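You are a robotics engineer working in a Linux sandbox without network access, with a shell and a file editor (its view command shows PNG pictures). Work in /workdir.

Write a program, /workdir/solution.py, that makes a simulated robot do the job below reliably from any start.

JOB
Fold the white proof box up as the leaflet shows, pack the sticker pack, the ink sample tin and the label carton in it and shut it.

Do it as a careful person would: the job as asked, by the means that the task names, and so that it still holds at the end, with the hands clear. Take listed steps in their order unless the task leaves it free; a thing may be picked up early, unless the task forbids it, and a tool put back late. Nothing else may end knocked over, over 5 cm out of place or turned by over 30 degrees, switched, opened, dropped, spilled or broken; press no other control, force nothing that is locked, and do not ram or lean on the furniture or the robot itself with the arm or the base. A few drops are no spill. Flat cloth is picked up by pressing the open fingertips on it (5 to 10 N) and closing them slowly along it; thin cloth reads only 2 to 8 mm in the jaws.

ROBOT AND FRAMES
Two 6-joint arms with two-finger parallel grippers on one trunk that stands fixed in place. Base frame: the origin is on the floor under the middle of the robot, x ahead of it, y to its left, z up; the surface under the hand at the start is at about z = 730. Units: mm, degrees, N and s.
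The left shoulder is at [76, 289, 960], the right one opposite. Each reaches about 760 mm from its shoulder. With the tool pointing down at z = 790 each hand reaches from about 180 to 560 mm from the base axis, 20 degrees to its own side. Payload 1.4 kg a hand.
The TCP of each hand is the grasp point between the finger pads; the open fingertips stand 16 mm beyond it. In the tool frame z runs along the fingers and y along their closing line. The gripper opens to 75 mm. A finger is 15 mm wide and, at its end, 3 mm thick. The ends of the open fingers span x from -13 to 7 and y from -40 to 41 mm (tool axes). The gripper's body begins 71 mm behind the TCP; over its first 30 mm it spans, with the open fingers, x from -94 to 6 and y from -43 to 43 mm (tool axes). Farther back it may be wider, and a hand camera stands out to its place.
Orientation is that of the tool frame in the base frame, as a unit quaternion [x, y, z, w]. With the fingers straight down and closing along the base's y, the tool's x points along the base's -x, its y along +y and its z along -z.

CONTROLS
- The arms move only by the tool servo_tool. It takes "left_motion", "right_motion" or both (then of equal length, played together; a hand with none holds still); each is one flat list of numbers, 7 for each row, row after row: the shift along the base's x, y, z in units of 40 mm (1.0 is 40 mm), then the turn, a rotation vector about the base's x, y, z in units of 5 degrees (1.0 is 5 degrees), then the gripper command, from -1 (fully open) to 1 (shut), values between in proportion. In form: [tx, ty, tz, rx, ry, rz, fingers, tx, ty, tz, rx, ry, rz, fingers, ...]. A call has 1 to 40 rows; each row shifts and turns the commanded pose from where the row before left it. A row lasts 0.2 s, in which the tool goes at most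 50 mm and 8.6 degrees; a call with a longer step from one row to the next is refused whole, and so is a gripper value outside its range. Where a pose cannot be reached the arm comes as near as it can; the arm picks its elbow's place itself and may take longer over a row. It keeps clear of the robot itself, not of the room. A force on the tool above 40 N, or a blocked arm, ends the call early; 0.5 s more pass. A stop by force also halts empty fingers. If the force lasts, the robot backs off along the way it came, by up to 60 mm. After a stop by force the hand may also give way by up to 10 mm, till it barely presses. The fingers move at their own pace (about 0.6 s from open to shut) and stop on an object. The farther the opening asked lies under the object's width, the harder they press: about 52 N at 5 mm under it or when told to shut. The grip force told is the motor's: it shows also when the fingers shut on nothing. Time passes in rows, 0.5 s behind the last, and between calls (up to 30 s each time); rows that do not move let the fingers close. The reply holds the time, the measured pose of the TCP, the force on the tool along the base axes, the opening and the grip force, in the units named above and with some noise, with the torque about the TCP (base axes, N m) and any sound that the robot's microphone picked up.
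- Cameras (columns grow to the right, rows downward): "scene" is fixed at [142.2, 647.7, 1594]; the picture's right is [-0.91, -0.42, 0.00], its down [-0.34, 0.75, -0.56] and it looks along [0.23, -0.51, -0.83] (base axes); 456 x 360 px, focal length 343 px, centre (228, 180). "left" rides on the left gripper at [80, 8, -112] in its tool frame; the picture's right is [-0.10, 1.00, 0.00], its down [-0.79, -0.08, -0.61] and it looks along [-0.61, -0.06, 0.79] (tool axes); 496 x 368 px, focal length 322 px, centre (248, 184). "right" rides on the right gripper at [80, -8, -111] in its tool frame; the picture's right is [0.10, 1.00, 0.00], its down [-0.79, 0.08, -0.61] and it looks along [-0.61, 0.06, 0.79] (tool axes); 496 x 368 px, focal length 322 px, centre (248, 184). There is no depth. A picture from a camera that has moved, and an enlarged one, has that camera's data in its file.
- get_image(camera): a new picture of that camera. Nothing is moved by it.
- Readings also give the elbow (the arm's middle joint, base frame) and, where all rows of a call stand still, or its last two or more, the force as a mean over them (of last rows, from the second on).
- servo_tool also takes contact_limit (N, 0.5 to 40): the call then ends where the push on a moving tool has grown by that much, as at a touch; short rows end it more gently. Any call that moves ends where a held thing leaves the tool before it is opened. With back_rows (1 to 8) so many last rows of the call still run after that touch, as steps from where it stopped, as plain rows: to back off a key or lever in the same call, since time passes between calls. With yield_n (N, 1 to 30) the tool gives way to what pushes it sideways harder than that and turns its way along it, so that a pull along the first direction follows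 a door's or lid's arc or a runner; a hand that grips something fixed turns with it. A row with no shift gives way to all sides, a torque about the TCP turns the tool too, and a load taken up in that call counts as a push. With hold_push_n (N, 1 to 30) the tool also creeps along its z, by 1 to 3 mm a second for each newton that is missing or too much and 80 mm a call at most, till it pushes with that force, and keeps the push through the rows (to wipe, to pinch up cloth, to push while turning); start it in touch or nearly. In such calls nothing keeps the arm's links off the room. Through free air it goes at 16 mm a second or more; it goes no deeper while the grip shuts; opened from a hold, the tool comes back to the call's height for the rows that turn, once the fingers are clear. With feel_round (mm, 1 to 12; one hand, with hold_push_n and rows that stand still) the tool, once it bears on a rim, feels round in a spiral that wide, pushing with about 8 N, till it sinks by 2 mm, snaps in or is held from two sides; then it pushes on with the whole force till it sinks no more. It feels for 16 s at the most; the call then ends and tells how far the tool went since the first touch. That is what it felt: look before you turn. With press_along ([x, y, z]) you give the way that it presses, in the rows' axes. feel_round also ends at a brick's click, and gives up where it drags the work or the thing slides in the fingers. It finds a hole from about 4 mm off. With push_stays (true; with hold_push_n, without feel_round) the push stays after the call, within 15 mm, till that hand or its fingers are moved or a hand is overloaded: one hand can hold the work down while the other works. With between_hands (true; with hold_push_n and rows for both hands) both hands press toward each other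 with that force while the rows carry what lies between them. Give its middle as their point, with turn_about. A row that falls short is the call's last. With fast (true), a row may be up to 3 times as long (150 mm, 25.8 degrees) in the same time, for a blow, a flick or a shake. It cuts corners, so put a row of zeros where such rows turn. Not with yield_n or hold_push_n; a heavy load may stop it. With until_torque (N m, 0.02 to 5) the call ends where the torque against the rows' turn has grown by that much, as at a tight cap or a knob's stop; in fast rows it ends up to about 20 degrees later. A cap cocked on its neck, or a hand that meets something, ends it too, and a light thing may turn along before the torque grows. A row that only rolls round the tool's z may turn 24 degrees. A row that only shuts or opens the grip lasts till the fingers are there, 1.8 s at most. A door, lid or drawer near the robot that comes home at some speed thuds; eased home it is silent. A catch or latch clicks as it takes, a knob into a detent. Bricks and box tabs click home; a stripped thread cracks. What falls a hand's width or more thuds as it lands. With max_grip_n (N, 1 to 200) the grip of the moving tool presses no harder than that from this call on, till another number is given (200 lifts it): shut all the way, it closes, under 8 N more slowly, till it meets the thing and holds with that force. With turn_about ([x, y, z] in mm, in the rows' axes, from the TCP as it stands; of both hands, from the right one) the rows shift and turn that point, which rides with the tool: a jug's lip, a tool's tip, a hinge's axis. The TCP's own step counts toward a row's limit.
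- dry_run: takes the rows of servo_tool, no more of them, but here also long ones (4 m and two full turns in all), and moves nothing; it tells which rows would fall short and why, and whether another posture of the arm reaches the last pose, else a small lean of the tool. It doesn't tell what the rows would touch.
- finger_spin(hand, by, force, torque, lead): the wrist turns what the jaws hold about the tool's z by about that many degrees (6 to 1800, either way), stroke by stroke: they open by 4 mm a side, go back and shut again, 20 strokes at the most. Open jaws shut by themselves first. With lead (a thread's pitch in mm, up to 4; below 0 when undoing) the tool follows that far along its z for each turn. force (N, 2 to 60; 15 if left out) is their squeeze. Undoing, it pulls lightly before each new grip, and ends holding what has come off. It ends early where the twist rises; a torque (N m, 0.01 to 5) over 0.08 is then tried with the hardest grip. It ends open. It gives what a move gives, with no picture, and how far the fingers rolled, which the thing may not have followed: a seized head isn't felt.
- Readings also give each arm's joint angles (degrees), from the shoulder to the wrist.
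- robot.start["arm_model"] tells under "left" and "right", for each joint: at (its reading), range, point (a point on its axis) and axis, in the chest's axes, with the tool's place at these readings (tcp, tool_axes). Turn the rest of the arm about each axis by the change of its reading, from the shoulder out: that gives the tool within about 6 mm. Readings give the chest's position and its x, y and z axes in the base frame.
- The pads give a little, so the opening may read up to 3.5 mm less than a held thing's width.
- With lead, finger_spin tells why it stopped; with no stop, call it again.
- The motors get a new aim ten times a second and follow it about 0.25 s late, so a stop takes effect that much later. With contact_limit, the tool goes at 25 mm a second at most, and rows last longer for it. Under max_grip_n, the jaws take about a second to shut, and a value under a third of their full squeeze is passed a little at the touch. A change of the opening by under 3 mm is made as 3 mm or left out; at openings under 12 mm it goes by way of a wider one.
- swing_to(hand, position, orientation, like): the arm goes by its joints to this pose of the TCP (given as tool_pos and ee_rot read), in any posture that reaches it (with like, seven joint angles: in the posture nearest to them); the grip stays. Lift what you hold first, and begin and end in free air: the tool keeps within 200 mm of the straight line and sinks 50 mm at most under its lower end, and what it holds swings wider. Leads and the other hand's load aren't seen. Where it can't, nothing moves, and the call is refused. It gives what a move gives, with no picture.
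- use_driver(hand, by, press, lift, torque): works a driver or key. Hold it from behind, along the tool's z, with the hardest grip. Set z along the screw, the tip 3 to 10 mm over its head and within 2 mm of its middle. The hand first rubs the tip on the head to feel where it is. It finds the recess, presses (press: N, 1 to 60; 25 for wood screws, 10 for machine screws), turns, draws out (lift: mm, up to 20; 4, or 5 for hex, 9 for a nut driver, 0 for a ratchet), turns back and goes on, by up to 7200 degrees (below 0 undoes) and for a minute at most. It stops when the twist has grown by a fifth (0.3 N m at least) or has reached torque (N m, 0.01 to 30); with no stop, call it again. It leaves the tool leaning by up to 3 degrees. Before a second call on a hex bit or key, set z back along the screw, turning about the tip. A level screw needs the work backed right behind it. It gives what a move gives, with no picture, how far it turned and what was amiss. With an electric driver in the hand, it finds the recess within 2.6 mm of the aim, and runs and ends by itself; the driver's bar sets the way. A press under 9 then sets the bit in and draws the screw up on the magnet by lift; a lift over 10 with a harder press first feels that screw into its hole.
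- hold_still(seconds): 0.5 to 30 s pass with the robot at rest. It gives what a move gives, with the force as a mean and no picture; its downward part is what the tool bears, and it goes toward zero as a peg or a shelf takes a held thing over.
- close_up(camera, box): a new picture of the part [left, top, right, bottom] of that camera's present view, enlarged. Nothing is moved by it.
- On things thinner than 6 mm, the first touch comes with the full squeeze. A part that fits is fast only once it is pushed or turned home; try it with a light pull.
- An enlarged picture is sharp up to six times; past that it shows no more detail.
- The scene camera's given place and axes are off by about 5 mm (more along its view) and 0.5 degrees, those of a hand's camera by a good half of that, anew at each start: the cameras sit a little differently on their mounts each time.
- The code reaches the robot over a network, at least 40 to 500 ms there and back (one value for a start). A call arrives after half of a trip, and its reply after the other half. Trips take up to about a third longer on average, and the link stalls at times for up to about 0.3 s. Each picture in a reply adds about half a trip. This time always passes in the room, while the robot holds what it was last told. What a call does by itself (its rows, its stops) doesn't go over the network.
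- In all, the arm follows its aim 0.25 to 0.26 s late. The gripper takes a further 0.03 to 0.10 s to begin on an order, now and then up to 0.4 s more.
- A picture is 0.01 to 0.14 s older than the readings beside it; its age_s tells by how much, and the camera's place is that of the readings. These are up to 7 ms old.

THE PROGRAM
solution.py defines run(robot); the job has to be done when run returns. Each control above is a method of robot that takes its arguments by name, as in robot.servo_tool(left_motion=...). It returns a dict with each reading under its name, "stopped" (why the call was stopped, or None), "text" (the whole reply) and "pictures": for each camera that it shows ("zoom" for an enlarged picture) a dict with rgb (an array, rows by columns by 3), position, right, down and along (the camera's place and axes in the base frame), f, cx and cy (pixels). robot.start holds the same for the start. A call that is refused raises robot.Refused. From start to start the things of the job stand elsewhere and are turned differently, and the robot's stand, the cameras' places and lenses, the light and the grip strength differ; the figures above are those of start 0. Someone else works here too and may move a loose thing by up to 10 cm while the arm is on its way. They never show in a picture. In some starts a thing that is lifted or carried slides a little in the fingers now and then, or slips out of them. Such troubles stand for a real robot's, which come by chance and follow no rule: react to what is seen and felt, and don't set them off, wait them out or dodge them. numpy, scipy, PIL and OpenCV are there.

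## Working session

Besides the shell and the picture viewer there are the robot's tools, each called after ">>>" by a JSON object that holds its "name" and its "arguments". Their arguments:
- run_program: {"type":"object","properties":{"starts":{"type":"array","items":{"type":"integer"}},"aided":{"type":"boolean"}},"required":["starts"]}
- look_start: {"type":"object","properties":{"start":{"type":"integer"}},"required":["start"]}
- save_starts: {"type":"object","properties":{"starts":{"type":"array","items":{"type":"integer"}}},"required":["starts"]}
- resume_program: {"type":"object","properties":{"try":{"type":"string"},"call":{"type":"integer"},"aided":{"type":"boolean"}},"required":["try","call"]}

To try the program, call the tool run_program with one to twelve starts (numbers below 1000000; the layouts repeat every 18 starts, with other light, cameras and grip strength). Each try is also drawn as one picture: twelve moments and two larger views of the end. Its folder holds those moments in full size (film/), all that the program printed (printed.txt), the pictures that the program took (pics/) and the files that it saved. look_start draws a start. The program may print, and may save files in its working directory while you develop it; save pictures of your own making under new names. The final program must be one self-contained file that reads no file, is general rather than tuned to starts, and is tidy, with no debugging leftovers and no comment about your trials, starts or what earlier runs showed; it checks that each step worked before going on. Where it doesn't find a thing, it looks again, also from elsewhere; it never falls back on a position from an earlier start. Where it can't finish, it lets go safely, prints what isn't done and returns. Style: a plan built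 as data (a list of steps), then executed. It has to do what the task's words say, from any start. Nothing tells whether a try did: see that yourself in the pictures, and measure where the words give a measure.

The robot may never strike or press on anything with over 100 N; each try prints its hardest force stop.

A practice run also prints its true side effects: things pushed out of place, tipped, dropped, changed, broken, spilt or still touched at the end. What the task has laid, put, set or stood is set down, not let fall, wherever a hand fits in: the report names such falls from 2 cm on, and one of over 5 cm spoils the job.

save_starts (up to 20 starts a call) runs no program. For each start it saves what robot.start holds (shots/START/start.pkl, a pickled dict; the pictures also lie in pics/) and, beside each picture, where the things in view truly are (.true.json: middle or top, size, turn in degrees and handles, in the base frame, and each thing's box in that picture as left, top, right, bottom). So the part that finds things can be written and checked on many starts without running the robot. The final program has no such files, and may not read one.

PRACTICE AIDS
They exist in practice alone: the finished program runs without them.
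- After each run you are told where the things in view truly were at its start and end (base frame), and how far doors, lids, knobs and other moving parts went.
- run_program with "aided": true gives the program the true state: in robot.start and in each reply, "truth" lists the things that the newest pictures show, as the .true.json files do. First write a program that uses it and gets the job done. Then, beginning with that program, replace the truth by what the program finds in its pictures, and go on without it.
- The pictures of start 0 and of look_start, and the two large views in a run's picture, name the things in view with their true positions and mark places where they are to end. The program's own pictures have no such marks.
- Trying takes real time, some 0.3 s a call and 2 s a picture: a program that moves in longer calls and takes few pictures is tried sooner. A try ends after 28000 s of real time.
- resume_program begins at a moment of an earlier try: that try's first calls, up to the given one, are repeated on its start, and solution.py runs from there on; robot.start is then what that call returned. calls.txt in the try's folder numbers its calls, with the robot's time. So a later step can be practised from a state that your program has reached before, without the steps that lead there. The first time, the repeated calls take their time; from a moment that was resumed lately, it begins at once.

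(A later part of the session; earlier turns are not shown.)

```bash
cd /workdir; ls; ls dev; wc -l src/*; cat src/8_lid.py
```

```text
build.py
dev
pics
runs
shots
solution.py
src
start0
8_lid_with_stand.txt
__pycache__
an.py
base.py
built
cal.pkl
cal2.pkl
calfit.py
calrun.py
core.py
devjob.py
ed.py
harness.py
kin.py
l.sh
lib.py
maps.py
mock.py
off.py
offline.py
old
ops.py
pics.py
rat.py
rig.py
show.py
states
t.sh
tail.sh
v.sh
vis.py
x_all.py
x_flex.py
x_front.py
x_lid.py
x_rat.py
x_shut.py
x_sides.py
x_survey.py
   13 src/0_head.py
   80 src/1_geometry.py
  170 src/2_arms.py
   95 src/3_box.py
  266 src/4a_vision.py
  105 src/4b_survey.py
  254 src/5_hands.py
  139 src/6_eyes.py
  217 src/7_folding.py
  136 src/8_lid.py
   83 src/8b_packing.py
  236 src/9_job.py
 1794 total
# ---------------------------------------------------------------- the lid

LID = ['lid', 'lid flap', 'left lid wing', 'right lid wing']
LIFTED, RAISED = {'back wall': 16, 'lid': 2}, {'back wall': 44, 'lid': 20}


def on_lid(wall, lid, a, off=0):
    """How far back and how high a spot of the lid's outside is, a given way from its crease."""
    spot = 86.5 + MID * 1j + 49.9 * cis(wall) + (a - (MID + off) * 1j) * cis(wall + lid * (a > 0))
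    return spot.real, spot.imag


def on_flap(lid, flap, off):
    """The same for a spot near the end of the flap's outside, with the back wall upright."""
    spot = complex(*on_lid(90, lid, 163.1, -MID)) + (28 - (MID + off) * 1j) * cis(90 + lid + flap)
    return spot.real, spot.imag


class Closer(Folder):
    """Raising the lid and shutting it."""

    def midline(self, yaw, lean, v, z):
        """Shut fingertips at a place over the box's middle line, the hand leaning toward the back."""
        return self.box.frame() * placed(turn(X, -lean) @ turn(Z, yaw) @ fingers(), vec(0, v, z))

    @action
    def hold_floor(self, arm):
        """Presses the box's floor down with the shut fingertips, leaning away from the lid."""
        def pose(yaw, lean, z):
            return self.midline(yaw, lean, -24, z)
        how = yield Reach(arm, product((90, 270), (-28, -24)), lambda *how: [pose(*how, 70), pose(*how, 2)], lambda yaw, lean: 2 * lean, press=22)
        self.travel(arm, pose(*how, 20), 0, tolerance=3)
        self.move(arm, Way(pose(*how, 4), speed=10), Way(pose(*how, 2), push=[(tip(), -22 * Z)]))

    @action
    def lift_lid(self, arm, top=38):
        """Lifts the lid by its flap, so that it stays high enough for a finger to get under it."""
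        flap = self.box.angle['lid flap']

        def pose(flip, lean, rise, up=0):
            R = np.array([np.cross(flip * Z, -Y), flip * Z, -Y]).T @ turn(Y, lean)
            box = self.box.bent({'back wall': rise, 'lid': .2 * rise, 'lid flap': flap + 4 * (rise > 5)})
            return box.panel('lid flap') * placed(R, vec(0, 309.5 + up, MID))
        how = yield Reach(arm, product((1, -1), (0, -15, 15)), lambda *how: [pose(*how, 0, 40), *(pose(*how, a) for a in (0, top / 2, top))],
                          lambda flip, lean: .3 * abs(lean))
        now = max(0, self.box.angle['back wall'] + .77 * self.box.angle['lid']) / 1.15
        self.travel(arm, pose(*how, now, 40), 30, tolerance=2)
        self.move(arm, Way(pose(*how, now), speed=15), Way(None, 0, rows=5), max_grip_n=16)
        self.move(arm, *[Way(pose(*how, a), rows=1) for a in np.linspace(now, top, 14)])
        self.wait(8)
        self.move(arm, *[Way(pose(*how, a), rows=1) for a in np.linspace(top, .5 * top, 5)], Way(None, 36, rows=4), Way(pose(*how, .45 * top, 45)))

    def behind(self, lean, z):
        """Where the fingertips come down behind the lid."""
        return self.midline(90, lean, on_lid(self.box.angle['back wall'], self.box.angle['lid'], 163)[0] + 26, z)

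    @action
    def swing_lid(self, arm):
        """Pushes the lid up from under its far end: first the back wall rises, and once that stands the lid's crease gives."""
        wall, lid = self.box.angle['back wall'], self.box.angle['lid']
        v, z = on_lid(wall, lid, 144, 16)
        path = [(v, max(z, 14)), *(on_lid(*angles, 144) for angles in (*np.linspace((wall + 6, lid), (86, max(lid, 20)), 8), (90, 30), (90, 40)))]
        lean, = yield Reach(arm, product((35, 40, 45)), lambda lean: [self.behind(35, path[0][1]), *(self.midline(90, lean, *p) for p in path[::2])],
                            lambda lean: .2 * abs(lean - 40), LID)
        self.travel(arm, self.behind(35, path[0][1]), 0, tolerance=3)
        self.move(arm, *[Way(self.midline(90, lean, *p), speed=20) for p in path])
        self.wait(12)
        back = [on_lid(*angles, 144) for angles in ((84, 30), (64, 24), (44, 18), (30, 12))]
        self.move(arm, *[Way(self.midline(90, lean, *p), speed=20) for p in back], Way(self.midline(90, 35, back[-1][0] + 30, back[-1][1])))

    @action
    def hold_front(self, arm):
        """A fingertip on the front wall's top keeps the box from sliding."""
        path = [(-80, 90), (-80, 53), (-125, 95), (-64, 85)]
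        self.front = yield Reach(arm, product((90, 270), (-55, -50)), lambda *how: [self.midline(*how, *p) for p in path], lambda yaw, lean: .2 * lean)
        self.travel(arm, self.midline(*self.front, -80, 64), 0, tolerance=1.5)
        T = self.midline(*self.front, -80, 55)
        self.move(arm, Way(T, speed=8), Way(T, push=[(tip(), -12 * Z)]))

    @action
    def lower_lid(self, arm):
        """One fingertip stands the back wall up and brings the lid most of the way down, from near its crease."""
        wall, lid, back = self.box.angle['back wall'], self.box.angle['lid'], self.box.frame().R[:, 1]

        def pose(lean, wall, lid, off=-4):
            return self.midline(90, lean - .3 * (wall + lid - 70), *on_lid(wall, lid, 42, off))
        path = [*np.linspace((wall, lid), (90, max(lid, 44)), 4), (90, 54), (90, 62), (90, 67)]
        lean, = yield Reach(arm, product((45, 50, 55)), lambda lean: [self.behind(lean, 45), *(pose(lean, *p) for p in path[::2]), pose(lean, 90, 90)],
                            lambda lean: .2 * abs(lean - 50), LID)
        self.travel(arm, self.behind(lean, 45), 0, tolerance=4)
        self.move(arm, Way(pose(lean, wall, lid, 30)), Way(pose(lean, wall, lid, 6)))
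        for wall, lid in path[1:]:
            self.track(arm, pose(lean, wall, lid), tolerance=2, push=[(tip(), lid / 20 * (cos(wall + lid) * Z - sin(wall + lid) * back))])
        self.wait(8)
        self.box = self.box.bent({'back wall': 90, 'lid': 69})

    def follow_lid(self, arm, angle):
        """The way on which the fingertip that bears on the lid takes it to another angle."""
        start, end = (self.box.frame()((0, *on_lid(90, a, 42))) for a in (self.box.angle['lid'], angle))
        self.box = self.box.bent({'lid': angle})
        return Way(arm.true(arm.goal).shifted(end - start), push=arm.push, speed=5)

    def tuck_flap(self, arm, holder):
        """While the other hand bears on the lid, a fingertip bends the flap back and leads it down behind the front wall."""
        def at(v, z):
            return self.midline(*self.front, v, z)
        self.move(arm, Way(at(-80, 54), rows=3), Way(at(-84, 58)), Way(at(-135, 62)))
        for _ in range(4):
            self.look(arm, 'lid', 'lid flap', at=(0, -60, 70))
            lid, flap = self.box.angle['lid'] + self.box.angle['back wall'] - 90, self.box.angle['lid flap']
            self.box = self.box.bent({'back wall': 90, 'lid': lid})
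            if 65 < lid < 75:
                break
            self.move(holder, self.follow_lid(holder, 70))
            self.settle(holder, holder.true(holder.goal), 1.2)
        else:
            raise Trouble('the lid does not come half down')
        v, z = on_flap(lid, flap, 3)
        level = np.clip(z + 2, 80, 90)
        self.travel(arm, at(v - 24, z + 6), 0, tolerance=2)
        self.track(arm, at(v, z), tolerance=1.5)
        for lid, *spot in (*((lid, *p) for p in np.linspace((v, z), (-64, level), 4)[1:]), (74, -67, 66), (80, -71, 53), (83, -105, 70)):
            self.play((holder, [self.follow_lid(holder, lid)]), (arm, [Way(at(*spot), speed=5)]))
            self.settle(arm, at(*spot), 2)
            self.settle(holder, holder.true(holder.goal), 3, tries=2, gain=.6)
        self.box = self.box.bent({'lid': 90, 'lid flap': 86})

    @action
    def press_lid(self, arm):
        how = yield Reach(arm, product((0, 90, 180, 270), (-10, -20, -30, -40)), lambda *how: [self.midline(*how, -55, z) for z in (110, 53)],
                          lambda yaw, lean: .2 * abs(lean), LID)
        T = self.midline(*how, -55, 53)
        self.travel(arm, T.shifted(40 * Z), 0, tolerance=3)
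        self.move(arm, Way(T, speed=8), Way(T, push=[(tip(), -5 * Z)]))
        self.wait(8)
        self.let_go(arm)
```

```bash
cd /workdir; cat src/0_head.py src/1_geometry.py src/3_box.py
```

```text
"""Folds the white proof box as its leaflet shows, packs the three things in it and shuts it."""
import re
from collections import namedtuple
from contextlib import suppress
from functools import lru_cache, partial, wraps
from itertools import chain, product

import cv2
import numpy as np
from scipy.ndimage import uniform_filter1d
from scipy.optimize import least_squares
from scipy.spatial import cKDTree
from scipy.spatial.transform import Rotation as Rot
# ---------------------------------------------------------------- geometry

X, Y, Z = np.eye(3)
TABLE = 730.0


class Trouble(Exception):
    """A step cannot be done as planned."""


class OutOfReach(Trouble):
    """No posture of the arm serves."""


def vec(*a):
    return np.array(a, float)


def unit(v):
    return v / np.linalg.norm(v)


def turn(axis, deg):
    t = np.radians(deg)
    x, y, z = axis
    k = np.array([[0, -z, y], [z, 0, -x], [-y, x, 0]])
    return np.eye(3) + np.sin(t) * k + (1 - np.cos(t)) * k @ k


def rotvec(R):
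    return np.degrees(Rot.from_matrix(R).as_rotvec())


def from_rotvec(v):
    n = np.linalg.norm(v)
    return turn(v / n, n) if n > 1e-9 else np.eye(3)


def cis(deg):
    return np.exp(1j * np.radians(deg))


def cos(deg):
    return np.cos(np.radians(deg))


def sin(deg):
    return np.sin(np.radians(deg))


def wrap(deg):
    return (deg + 180) % 360 - 180


class Frame:
    """A place and axes; maps local points to the frame's parent."""

    def __init__(self, p=(0, 0, 0), R=np.eye(3)):
        self.p, self.R = np.array(p, float), R

    def __call__(self, pts):
        return np.asarray(pts, float) @ self.R.T + self.p

    def __mul__(self, other):
        return Frame(self(other.p), self.R @ other.R)

    def inv(self):
        return Frame(-self.R.T @ self.p, self.R.T)

    def shifted(self, by):
        return Frame(self.p + by, self.R)


def planar(x, y, yaw, z=TABLE):
    return Frame((x, y, z), turn(Z, yaw))


def about(point, axis, deg):
    R = turn(axis, deg)
    return Frame(point - R @ point, R)
# ---------------------------------------------------------------- the box

MID = 1.5
HINGES = {  # panel: parent, point of the crease in the flat blank, way out from it, length
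    'left side': (None, (-91.5, 0), (-1, 0), 48.6),
    'right side': (None, (91.5, 0), (1, 0), 48.6),
    'left front ear': ('left side', (-116, -83.2), (0, -1), 58.5),
    'right front ear': ('right side', (116, -83.2), (0, -1), 58.5),
    'left back ear': ('left side', (-116, 83.2), (0, 1), 56.8),
    'right back ear': ('right side', (116, 83.2), (0, 1), 56.8),
    'front wall': (None, (0, -86.6), (0, -1), 50.1),
    'wall top': ('front wall', (0, -136.7), (0, -1), 6.7),
    'inner wall': ('wall top', (0, -143.4), (0, -1), 46),
    'back wall': (None, (0, 86.5), (0, 1), 49.9),
    'lid': ('back wall', (0, 136.4), (0, 1), 163.1),
    'lid flap': ('lid', (0, 299.5), (0, 1), 40.7),
    'left lid wing': ('lid', (-86.8, 232), (-1, 0), 41.2),
    'right lid wing': ('lid', (86.8, 232), (1, 0), 41.2),
}
HALVES = {  # the right half of each panel's outline in the flat blank, or the whole of a right panel
    None: [(91.5, -86.6), (91.5, 86.5)],
    'side': [(91.5, -83.3), (140.1, -83.3), (140.1, 83.3), (91.5, 83.3)],
    'front ear': [(93.4, -83.2), (93.4, -141.7), (127.8, -141.7), (138.6, -121), (138.6, -83.2)],
    'back ear': [(138.6, 83.2), (138.6, 120), (128.3, 140), (93.4, 140), (93.4, 83.2)],
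    'front wall': [(91.4, -136.7), (91.4, -86.6)],
    'wall top': [(87.6, -143.4), (88, -136.7)],
    'inner wall': [(32.3, -189.4), (34, -192.6), (65, -192.6), (66.7, -189.4), (85, -189.4), (87.6, -143.4)],
    'back wall': [(91, 86.5), (91, 136.4)],
    'lid': [(86.8, 136.4), (86.8, 299.5)],
    'lid flap': [(82, 299.5), (69.3, 340.2)],
    'lid wing': [(86.8, 142), (95, 144.7), (103, 150.4), (113, 162), (121, 173.5), (128, 188), (128, 275.7), (86.8, 291.3)],
}


def outline(name):
    """A panel's corners, counter-clockwise."""
    if name in HALVES:
        half = np.array(HALVES[name])
        return np.r_[half, half[::-1] * (-1, 1)]
    side, kind = name.split(' ', 1)
    return np.array(HALVES[kind]) if side == 'right' else np.array(HALVES[kind])[::-1] * (-1, 1)


def along_edges(corners, step):
    return np.concatenate([np.linspace(a, b, 1 + int(np.linalg.norm(b - a) / step), endpoint=False)
                           for a, b in zip(corners, np.roll(corners, -1, 0))])


def lineage(name):
    """The creases that carry a panel."""
    return [] if name is None else [name, *lineage(HINGES[name][0])]


PANELS = [None, *HINGES]
CARRIES = np.array([[hinge in lineage(name) for hinge in HINGES] for name in PANELS])
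RIMS = {name: np.insert(along_edges(outline(name), 12), 2, MID, axis=1) for name in HINGES}
RIMS['lid'] = np.r_[RIMS['lid'], list(product(range(-60, 61, 30), range(165, 280, 28), [MID]))]


class Box:
    """Where the blank lies and how far each crease is folded."""

    def __init__(self, pose, angle=None):
        self.pose, self.angle = vec(*pose), angle or dict.fromkeys(HINGES, 0.0)
        self.panels = {None: planar(*pose)}

    def frame(self):
        return self.panels[None]

    def panel(self, name):
        """Maps the flat blank's points of a panel to where they are."""
        if name not in self.panels:
            parent, at, out, _ = HINGES[name]
            self.panels[name] = self.panel(parent) * about(vec(*at, MID), (out[1], -out[0], 0), self.angle[name])
        return self.panels[name]

    def crease(self, name):
        """On the parent's underside: x out over the crease, y along it, z to the inner face."""
        parent, at, out, _ = HINGES[name]
        out = vec(*out, 0)
        return self.panel(parent) * Frame((*at, 0), np.array([out, (-out[1], out[0], 0), Z]).T)

    def moved(self, pose):
        return Box(pose, self.angle)

    def bent(self, angles):
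        return Box(self.pose, {**self.angle, **angles})

    def rims(self, but=()):
        return np.concatenate([self.panel(name)(RIMS[name]) for name in HINGES if name not in but])

    def raised(self, but=()):
        """Points on the panels that stand up."""
        points = self.rims(but)
        return points[points[:, 2] > TABLE + 8]
```

```bash
cd /workdir; cat src/5_hands.py src/9_job.py
```

```text
# ---------------------------------------------------------------- moving the hands

OPEN = 75
STOPPED = 'the commanded pose is now the measured one'
CRUISE = 72      # the fingertips' height over the table on their way
DOWN = np.diag([-1., 1, -1])
SHOULDER = np.eye(6)[1]
PARK = {'left': [(290, 480, 900), (230, 520, 900), (150, 530, 900)], 'right': [(300, -330, 930)]}
HULL = np.array([(-44, 0, -90, 62), (-44, 0, -135, 52), (-44, 0, -175, 48), (80, 0, -112, 34), (30, 0, -110, 30), (-20, 0, -40, 34)], float)
BLOCKS = np.array([[(-94, -43, -101), (6, 43, -71)], [(-80, -38, -200), (-8, 38, -101)],
                   [(0, -12, -125), (70, 12, -100)], [(62, -24, -140), (106, 24, -98)]], float)
WITH_FINGERS = np.r_[BLOCKS, [[(-13, -43, -71), (7, 43, 16)]]]
CORNERS = np.array([c for low, high in BLOCKS for c in product(*zip(low, high))])


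def fingers(tilt=0, lean=0, flip=1):
    """Tool axes in a crease's frame: fingers down, closing across the crease, leaned along it, then tilted inward."""
    return turn(Y, -tilt) @ turn(X, lean) @ np.array([flip * Y, flip * X, -Z]).T


def spheres(arm, q):
    """Balls that cover the hand and its arm, down to the shoulder."""
    T, P, _ = arm.chain.links(q)
    links = [(*(P[i] + f * (P[i + 1] - P[i])), 42) for i in (2, 1) for f in np.linspace(1, .2, 5)]
    return np.r_[np.c_[T(HULL[:, :3]), HULL[:, 3]], links, [(*P[1], 46)]]


def silhouette(arm, other):
    """Balls within which a hand's camera may see the robot."""
    digits = [(*T((x, side * (hand.opening / 2 + y), z)), r) for hand in (arm, other) for T in [hand.true()] for side in (1, -1)
              for x, y, z, r in ((-3, 0, 8, 17), (-10, 5, -16, 26), (-20, 10, -44, 36), (-35, 18, -72, 52))]
    return np.r_[digits, spheres(other, other.q) + (0, 0, 0, 12), [(90, y, 860, 95) for y in range(-420, 421, 70)]]


def gap(A, B):
    return (np.linalg.norm(A[:, None, :3] - B[:, :3], axis=2) - A[:, None, 3] - B[:, 3]).min()


def trunk_gap(balls):
    outside = np.maximum(np.abs(balls[:, :3] - (46, 0, 857)) - (116, 432, 18), 0)
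    return (np.linalg.norm(outside, axis=1) - balls[:, 3]).min() - 20


def room(T, points, blocks=BLOCKS):
    """How far the hand's body and camera keep from the table and from these points."""
    local = T.inv()(points)[:, None]
    outside = np.linalg.norm(np.maximum(np.maximum(blocks[:, 0] - local, local - blocks[:, 1]), 0), axis=2)
    return min(outside.min(initial=99), T(CORNERS)[:, 2].min() - TABLE)


def lowest(T):
    return T(np.r_[CORNERS, [tip(1, OPEN), tip(-1, OPEN)]])[:, 2].min() - TABLE


def risen(arm, T, by, way=Z):
    """A tool frame, moved up by so much or as far as the arm reaches."""
    return next((U for rise in np.arange(by, 0, -12) for U in [T.shifted(rise * way)] if arm.solve(U)[1] > 1), T)


def aims(arm, poses, press):
    """The joints' aims while the hand presses down at the lowest of these tool frames."""
    heights = [T(tip())[2] for T in poses]
    return [arm.pressing(arm.solve(T)[0], press) for T, z in zip(poses, heights) if press and z < min(heights) + 35]


def flat(rows):
    return [float(x) for row in rows for x in row]


# What a hand has to reach: the options, each option's tool frames and cost, the panels that it may touch, and how hard it presses down.
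Reach = namedtuple('Reach', 'arm options poses cost but press', defaults=[(), 0])


def action(steps):
    """An action first yields what its hand has to reach, and goes on with the option that is chosen."""
    @wraps(steps)
    def do(self, *args):
        running = steps(self, *args)
        with suppress(StopIteration):
            self.chosen = self.choose(next(running))
            running.send(self.chosen)
    do.reach = lambda self, *args: next(steps(self, *args))
    return do


class Hands:
    """Both arms: playing motions, and choosing poses that they reach."""

    def __init__(self, robot):
        self.robot = robot
        self.left, self.right = self.arms = [Arm(robot.start, hand) for hand in ('left', 'right')]
        self.box, self.things, self.sounds = Box((420, 100, 0)), np.zeros((0, 3)), ''
        self.chosen, self.failed = None, []     # the option that was last chosen, and those that have led nowhere
        self.shunned = []                       # places of the box where a step has failed
        self.edge, self.wall = 0, 630       # where the table begins (x), and how far to the left it is known to be free (y)

    def other(self, arm):
        return self.left if arm is self.right else self.right

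    def read(self, reply):
        self.sounds += ''.join(re.findall('heard:.*', reply['text']))
        for arm in self.arms:
            arm.read(reply)
        return reply['text']

    def play(self, *parts, **options):
        """Runs (arm, ways) pairs together; tells whether they ran to their end."""
        aims = {arm: arm.command for arm, _ in parts}
        rows = {arm: arm.rows(ways) for arm, ways in parts}
        n = max(map(len, rows.values()))
        rows = {arm: r + [[0] * 6 + r[-1][6:]] * (n - len(r)) for arm, r in rows.items()}
        for i in range(0, n, 40):
            text = self.read(self.robot.servo_tool(**{arm.hand + '_motion': flat(r[i:i + 40]) for arm, r in rows.items()}, **options))
            short = re.search(r'out of reach.*?row (\d+)', text)
            if STOPPED in text:
                holding = [(arm, Way(arm.true(arm.goal), push=arm.push)) for arm in self.arms if arm.push and arm not in rows]
                for arm in self.arms:
                    self.anchor(arm)
                for arm, way in holding:
                    self.move(arm, way)
                return False
            if short:
                for arm in rows:
                    arm.lose(aims[arm], rows[arm][:i + int(short[1])])
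                return False
        return True

    def move(self, arm, *ways, **options):
        return self.play((arm, ways), **options)

    def wait(self, seconds):
        self.read(self.robot.hold_still(seconds=seconds))

    def settle(self, arm, T, tolerance, tries=3, gain=.8):
        """Aims farther as long as the fingertips fall short of a tool frame."""
        for _ in range(tries):
            if arm.miss(T) < tolerance:
                break
            arm.insist(gain)
            self.move(arm, Way(T, push=arm.push, speed=10))

    def track(self, arm, T, width=None, tolerance=2.5, push=(), **options):
        """Goes to a tool frame against a load that is not known."""
        self.move(arm, Way(T, width, push, speed=10), **options)
        self.settle(arm, T, tolerance)

    def over(self, arm, T):
        """Tool frames from above the hand to above T, between which the joints take it clear of all things and of the other arm."""
        points, beside = np.r_[self.box.raised(), self.things], spheres(self.other(arm), self.other(arm).q)

        def clearance(q):
            F = arm.true(q)
            return min(lowest(F) - CRUISE + 20, room(F, points, WITH_FINGERS), gap(spheres(arm, q), beside))
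        for height, lift in sorted(product(range(CRUISE, 200, 40), range(0, 33, 8)), key=lambda way: way[0] + 6 * way[1]):
            q0, q1 = (arm.solve(risen(arm, F, height - lowest(F)))[0] for F in (arm.true(), T))
            stops = [q0, q0 - lift * SHOULDER, q1 - lift * SHOULDER, q1] if lift else [q0, q1]
            ends = [(q, clearance(q)) for q in (q0, q1)]
            path = [q for a, b in zip(stops, stops[1:]) for q in np.linspace(a, b, 2 + int(np.abs(b - a).max() / 4))]
            if all(clearance(q) > min(12, *(free + np.linalg.norm(q - end) - 2 for end, free in ends)) for q in path):
                return [arm.true(q) for q in stops]
        raise OutOfReach(f'the {arm.hand} hand finds no free way')

    def anchor(self, arm):
        """Sets the robot's aim anew where a stop has left it in doubt."""
        T = arm.told
        arm.resync(True)
        with suppress(self.robot.Refused):
            text = self.read(self.robot.swing_to(hand=arm.hand, position=flat([T.p]), orientation=flat([Rot.from_matrix(T.R).as_quat()]),
                                                 like=flat([np.insert(arm.q, 2, 0)])))
            arm.lost = STOPPED in text

    def travel(self, arm, T, width=None, tolerance=.8):
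        """Up, over the box and down to a tool frame."""
        for _ in range(3):
            first, *stops = self.over(arm, T)
            arm.extra[:] = 0
            if arm.lost:
                self.move(arm, Way(first, speed=30))
                self.anchor(arm)
            if self.move(arm, Way(first, speed=30), *(Way(F, width, speed=36, by_joints=True) for F in stops), Way(T)):
                arm.lost |= arm.miss(T) > 9
                return self.settle(arm, T, tolerance)
        raise Trouble(f'the {arm.hand} hand is held up on its way')

    def park(self, arm):
        points = np.r_[self.box.raised(), self.things]
        T = max((Frame(place, DOWN) for place in PARK[arm.hand]), key=lambda T: min(40, room(T, points, WITH_FINGERS)))
        if arm.miss(T) > 40:
            self.travel(arm, T, tolerance=40)

    def let_go(self, arm, width=None):
        """Eases off, opens the fingers, and draws back along them."""
        arm.extra[:] = 0
        T = arm.true()
        self.move(arm, Way(T, rows=2), Way(T, width, rows=1 if width is None else 4), max_grip_n=45)
        up = max((risen(arm, T, 72, way) for way in (-1.25 * T.R[:, 2], .9 * Z)), key=lambda U: np.linalg.norm(U.p - T.p))
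        if not self.move(arm, Way(up)):
            self.move(arm, Way(up))
        self.settle(arm, up, 8)

    def ease(self, arm, poses, points, press=0, alone=False):
        """How comfortably an arm takes these tool frames: degrees from joint limits, or millimetres from things."""
        worst, postures = 12, []
        for T in poses:
            q, margin = arm.solve(T)
            x, _, z = T(tip())
            worst = min(worst, margin, x - self.edge + 12 if z < TABLE + 7 else 99)
            if worst < 0:
                return worst - 20
            postures.append(q)
        worst = min(worst, *(room(T, points) - 3 for T in poses))
        beside = spheres(self.other(arm), self.other(arm).q)
        for q in postures + aims(arm, poses, press):
            if worst > 0:
                balls = spheres(arm, q)
                free = min(trunk_gap(balls[:-2]), gap(balls[:len(HULL)], balls[-5:]), self.wall - (balls[:, 1] + balls[:, 3]).max())
                worst = min(worst, free / 2, 99 if alone else gap(balls, beside) / 2)
        return worst

    def passes(self, arm, poses, press=0):
        """Asks the robot whether it would go over to these tool frames and through them."""
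        try:
            stops = [arm.solve(T)[0] for T in self.over(arm, poses[0])]
            path = [q for a, b in zip(stops, stops[1:]) for q in np.linspace(a, b, 2 + int(np.abs(b - a).max() / 25))[1:]]
            rows, last = [], arm.command
            for q in stops[:1] + path + [arm.solve(T)[0] for T in poses] + aims(arm, poses, press):
                T = arm.chain.links(q)[0]
                rows.append([*(T.p - last.p) / 40, *rotvec(T.R @ last.R.T) / 5, 0])
                last = T
            return 'would fall short' not in self.robot.dry_run(**{arm.hand + '_motion': flat(rows)})['text']
        except (OutOfReach, self.robot.Refused):
            return False

    def rated(self, reach, alone):
        """Each option with its ease."""
        points = np.r_[self.box.raised(reach.but), self.things]
        return ((option, self.ease(reach.arm, reach.poses(*option), points, reach.press, alone)) for option in reach.options)

    def ranked(self, reach, alone=False):
        """The options whose tool frames can be taken, the best first."""
        costs = {option: reach.cost(*option) - ease + 6 * self.failed.count(option) for option, ease in self.rated(reach, alone) if ease > .5}
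        return sorted(costs, key=costs.get)

    def choose(self, reach):
        for option in self.ranked(reach)[:12]:
            if self.passes(reach.arm, reach.poses(*option), reach.press):
                return option
        raise OutOfReach(f'the {reach.arm.hand} hand does not reach')

    def swept(self, act, arm, *args):
        """Balls that cover the arm throughout an action."""
        reach = act.reach(self, arm, *args)
        frames = [T for option in self.ranked(reach, alone=True)[:1] for T in reach.poses(*option)]
        return np.concatenate([spheres(arm, arm.q), *(spheres(arm, arm.solve(T)[0]) for T in frames)])
# ---------------------------------------------------------------- the job

SPOTS, YAWS = list(product(range(300, 521, 20), range(0, 341, 20))), np.arange(-22.5, 46, 7.5)
SLIPS = vec((10, -8, -3), (-10, 8, 3), (10, 8, 3), (-10, -8, -3))


class Job(Packer):
    """The steps of the plan, each with its check."""

    def served(self, pose, needs):
        """For how many of these actions in a row, each with its folds, the hands would reach if the box lay there."""
        real = self.box
        if any(np.linalg.norm(pose - other) < 25 for other in self.shunned) and needs[0][1] not in (Job.carry, Job.slide):
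            return 0
        try:
            for count, (angles, act, *args) in enumerate(needs):
                self.box = real.moved(pose).bent(angles)
                if not any(ease > 1.5 for _, ease in self.rated(act.reach(self, *args), alone=True)):
                    return count
            return len(needs)
        finally:
            self.box = real

    def route(self, needs):
        """The next stop on the way to the nearest free place that serves best, or None, and how many of the actions that serves."""
        here, things = self.box.pose, cKDTree(self.things[:, :2])
        rims = self.box.frame().inv()(self.box.rims())

        def clearance(pose):
            F = planar(*pose)
            points = F(rims)
            return min(things.query(points[:, :2])[0].min(), F([(0, 0, 0), (0, 70, 0)])[:, 0].min() - self.edge - 40,
                       points[:, 0].min() - 100, self.wall + 20 - points[:, 1].max())
        least, best, first = min(16, clearance(here) - 2), (self.served(here, needs), 1), None
        places = np.array([(*spot, yaw) for spot in SPOTS for yaw in (YAWS if self.handles() else here[2:])])
        for pose in sorted(places, key=lambda pose: np.linalg.norm((pose - here) * (1, 1, 2.5))):
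            if best == (len(needs), 1):
                break
            count = self.served(pose, needs) if clearance(pose) > 20 else 0
            for margin in (1, .4, 0):
                if (count, margin) > best and all(self.served(pose + margin * slip, needs[:count]) == count for slip in SLIPS):
                    for stop in (np.r_[here[:2], pose[2]], np.r_[pose[:2], here[2]], pose):
                        if min(map(clearance, np.r_[np.linspace(here, stop, 8), np.linspace(stop, pose, 8)])) > least:
                            best, first = (count, margin), stop
        return first, best[0]

    def bring(self, *needs):
        """Moves the box until the hands reach for these actions, or for as many of the first ones as they can anywhere."""
        for _ in range(7):
            stop, count = self.route(needs)
            if not count:
                raise Trouble('there is no place on the table where the hands reach the box')
            if stop is None:
                return
            needs = needs[:count]
            ways = [({}, act, arm, self.box.pose + part * (stop - self.box.pose))
                    for act in (Job.carry, Job.slide) for part in (1, .5) for arm in self.arms]
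            _, act, arm, stop = next((way for way in ways if self.served(self.box.pose, [way])), ways[-1])
            self.park(self.other(arm))
            act(self, arm, stop)
            self.look(arm)
        raise Trouble('the box does not come to where the hands reach it')

    def fold_up(self, name, rest):
        """Folds a panel until it stays at this angle."""
        top, arm, laid = max(52, rest / SPRING + 2), self.left, []
        strokes = [({name: 0}, Job.ratchet, arm, name, top), ({name: 50}, Job.roll, arm, name, top), ({name: 70}, Job.lay, arm, name, top)]
        for tries in range(18):
            now = self.box.angle[name]
            if now > rest - 3 - len(laid):
                return
            stage = int(now > 45) + int(now > 64)
            self.bring(*strokes[stage:1 + int(rest > 48) + int(rest > 67)])
            self.park(self.right)
            strokes[stage][1](self, arm, name, min(top + (6 + sum(laid)) * (stage == 2), 174))
            self.look(arm, name, at=(*HINGES[name][1], 0))
            if stage == 2:
                laid.append(min(12, (rest - self.box.angle[name]) / SPRING))
            elif self.box.angle[name] < now + 4:
                self.failed.append(self.chosen)
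        raise Trouble(f'the {name} does not stay up')

    def turn_ears(self):
        left, right = self.arms
        for name in EARS * 2:
            if self.box.angle[name] < 70:
                self.bring(*(({}, Job.roll_ear, left, ear, 143) for ear in EARS if self.box.angle[ear] < 70))
                self.park(left)
                self.hold(right, product((-60, 0, 60), (-112, -168)), (Job.roll_ear, left, name, 143))
                self.roll_ear(left, name, 143)
                self.let_go(right)
                self.look(left, name, HINGES[name][0])
        if min(self.box.angle[name] for name in EARS) < 70:
            raise Trouble('an ear does not stay in')

    def lock_front(self):
        left, right = self.arms
        if self.box.angle['front wall'] > 82:
            return
        self.fold_up('inner wall', 19)
        self.bring(({}, Job.roll_front, right), (TRAY, Job.press_top, left, right))
        self.sounds = ''
        self.park(right)
        self.hold(left, [(0, 20), (0, 45)], (Job.roll_front, right))
        self.roll_front(right)
        self.let_go(left)
        self.press_top(left, right)
        self.park(right)
        self.look(left, 'front wall', at=(0, -50, 20))
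        if self.box.angle['front wall'] < 82:
            raise Trouble('the tabs have not clicked home')

    def lid_work(self, stage):
        """The actions at the box from a stage on: lifting the lid, swinging it up, packing, shutting."""
        left, right = self.arms
        stages = [[({}, Job.lift_lid, left)], [(LIFTED, Job.swing_lid, left), ({}, Job.hold_floor, right)],
                  [(RAISED, Job.transfer, right, name) for name in self.items if self.within_reach(name)],
                  [(RAISED, Job.hold_front, right), (RAISED, Job.lower_lid, left)]]
        return chain(*stages[stage:])

    def look_at_lid(self):
        self.park(self.left)
        self.look(self.right, 'back wall', 'lid', 'lid flap', at=(0, 80, 40), farther=70)

    def raise_lid(self):
        left, right = self.arms
        for _ in range(5):
            height = on_lid(self.box.angle['back wall'], self.box.angle['lid'], 144)[1]
            if height > 130 and self.box.angle['back wall'] > 28:
                return
            stage = int(height > 32)
            self.bring(*self.lid_work(stage))
            self.park(left)
            self.hold_floor(right)
            (self.lift_lid, self.swing_lid)[stage](left)
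            self.box = self.box.bent((LIFTED, RAISED)[stage])
            self.let_go(right)
            self.look_at_lid()
        raise Trouble('the lid does not stay up')

    def within_reach(self, name):
        return any(self.right.solve(grasp(self.items[name], *how).shifted(60 * Z))[1] > 3
                   for how in product(range(0, 360, 180 if ITEMS[name].width < ITEMS[name].length else 30), range(-40, 41, 10), (0, -8, 8)))

    def pack(self):
        """Packs the items in their order; one that lies too far comes last, and is drawn nearer first."""
        for name in sorted(self.items, key=lambda name: not self.within_reach(name)):
            for _ in range(7):
                self.park(self.left)
                self.seek_item(name)
                if self.inside(self.items[name]):
                    break
                if self.within_reach(name):
                    self.bring(({}, Job.transfer, self.right, name), *self.lid_work(2))
                    self.transfer(self.right, name)
                else:
                    self.draw_near(self.right, name)
            else:
                raise Trouble(f'the {name} is not in the box')
            del self.items[name]
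            self.list_things()

    def shut(self):
        left, right = self.arms
        self.list_things()
        if self.box.angle['lid'] > 85:
            return
        self.bring(*self.lid_work(3))
        self.look_at_lid()
        try:
            self.hold_front(right)
            self.lower_lid(left)
            self.tuck_flap(right, left)
            self.press_lid(right)
        finally:
            self.things = np.concatenate([self.things, *(self.box.bent({'back wall': 50, 'lid': lid}).raised() for lid in (20, 40, 60))])
        self.leave()
        self.wait(10)
        self.look_at_lid()
        if self.box.angle['lid'] < 85:
            raise Trouble('the lid does not stay shut')

    def leave(self):
        """Lets go of whatever the hands touch, and takes them away."""
        for arm in self.arms:
            with suppress(Trouble, self.robot.Refused):
                if lowest(arm.true()) < CRUISE:
                    self.let_go(arm, min(OPEN, arm.opening + 20))
        for arm in self.arms * 2:
            with suppress(Trouble, self.robot.Refused):
                self.park(arm)

    def attempt(self, creases, step, *args):
        """Does a step; after trouble the hands let go, the box is looked at anew, and the step is begun again elsewhere."""
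        self.failed, self.shunned = [], []
        for tries_left in (3, 2, 1, 0):
            try:
                if self.shunned and 'lid' in creases:
                    self.look_at_lid()
                elif self.shunned and creases:
                    self.look(self.left, *creases)
                return step(self, *args)
            except (Trouble, self.robot.Refused) as trouble:
                if not tries_left:
                    raise
                print(f'Once more, since {trouble}')
                self.failed.append(self.chosen)
                self.shunned.append(self.box.pose)
                self.leave()


PLAN = [    # what is done, the creases that it works on, and how it is done
    ('find the blank and map the table', [], Job.survey),
    ('stand the right side up', ['right side'], Job.fold_up, 'right side', 86),
    ('stand the left side up', ['left side'], Job.fold_up, 'left side', 86),
    ('turn the four ears in', SIDES + EARS, Job.turn_ears),
    ('roll the front wall over the ears and lock it', ['front wall', 'wall top', 'inner wall'], Job.lock_front),
    ('fold the left wing of the lid', ['left lid wing'], Job.fold_up, 'left lid wing', 89),
    ('fold the right wing of the lid', ['right lid wing'], Job.fold_up, 'right lid wing', 89),
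    ('fold the flap of the lid', ['lid flap'], Job.fold_up, 'lid flap', 60),
    ('raise the back wall and the lid', ['back wall', 'lid'], Job.raise_lid),
    ('pack the three items', ['back wall', 'lid'], Job.pack),
    ('shut the lid and tuck its flap in', ['back wall', 'lid'], Job.shut),
]


def run(robot):
    job = Job(robot)
    for done, (what, *how) in enumerate(PLAN):
        try:
            job.attempt(*how)
        except (Trouble, robot.Refused) as trouble:
            print(f'Stopped, since {trouble}. Not done:', '; '.join(what for what, *_ in PLAN[done:]))
            break
        print('Done:', what)
    job.leave()
```

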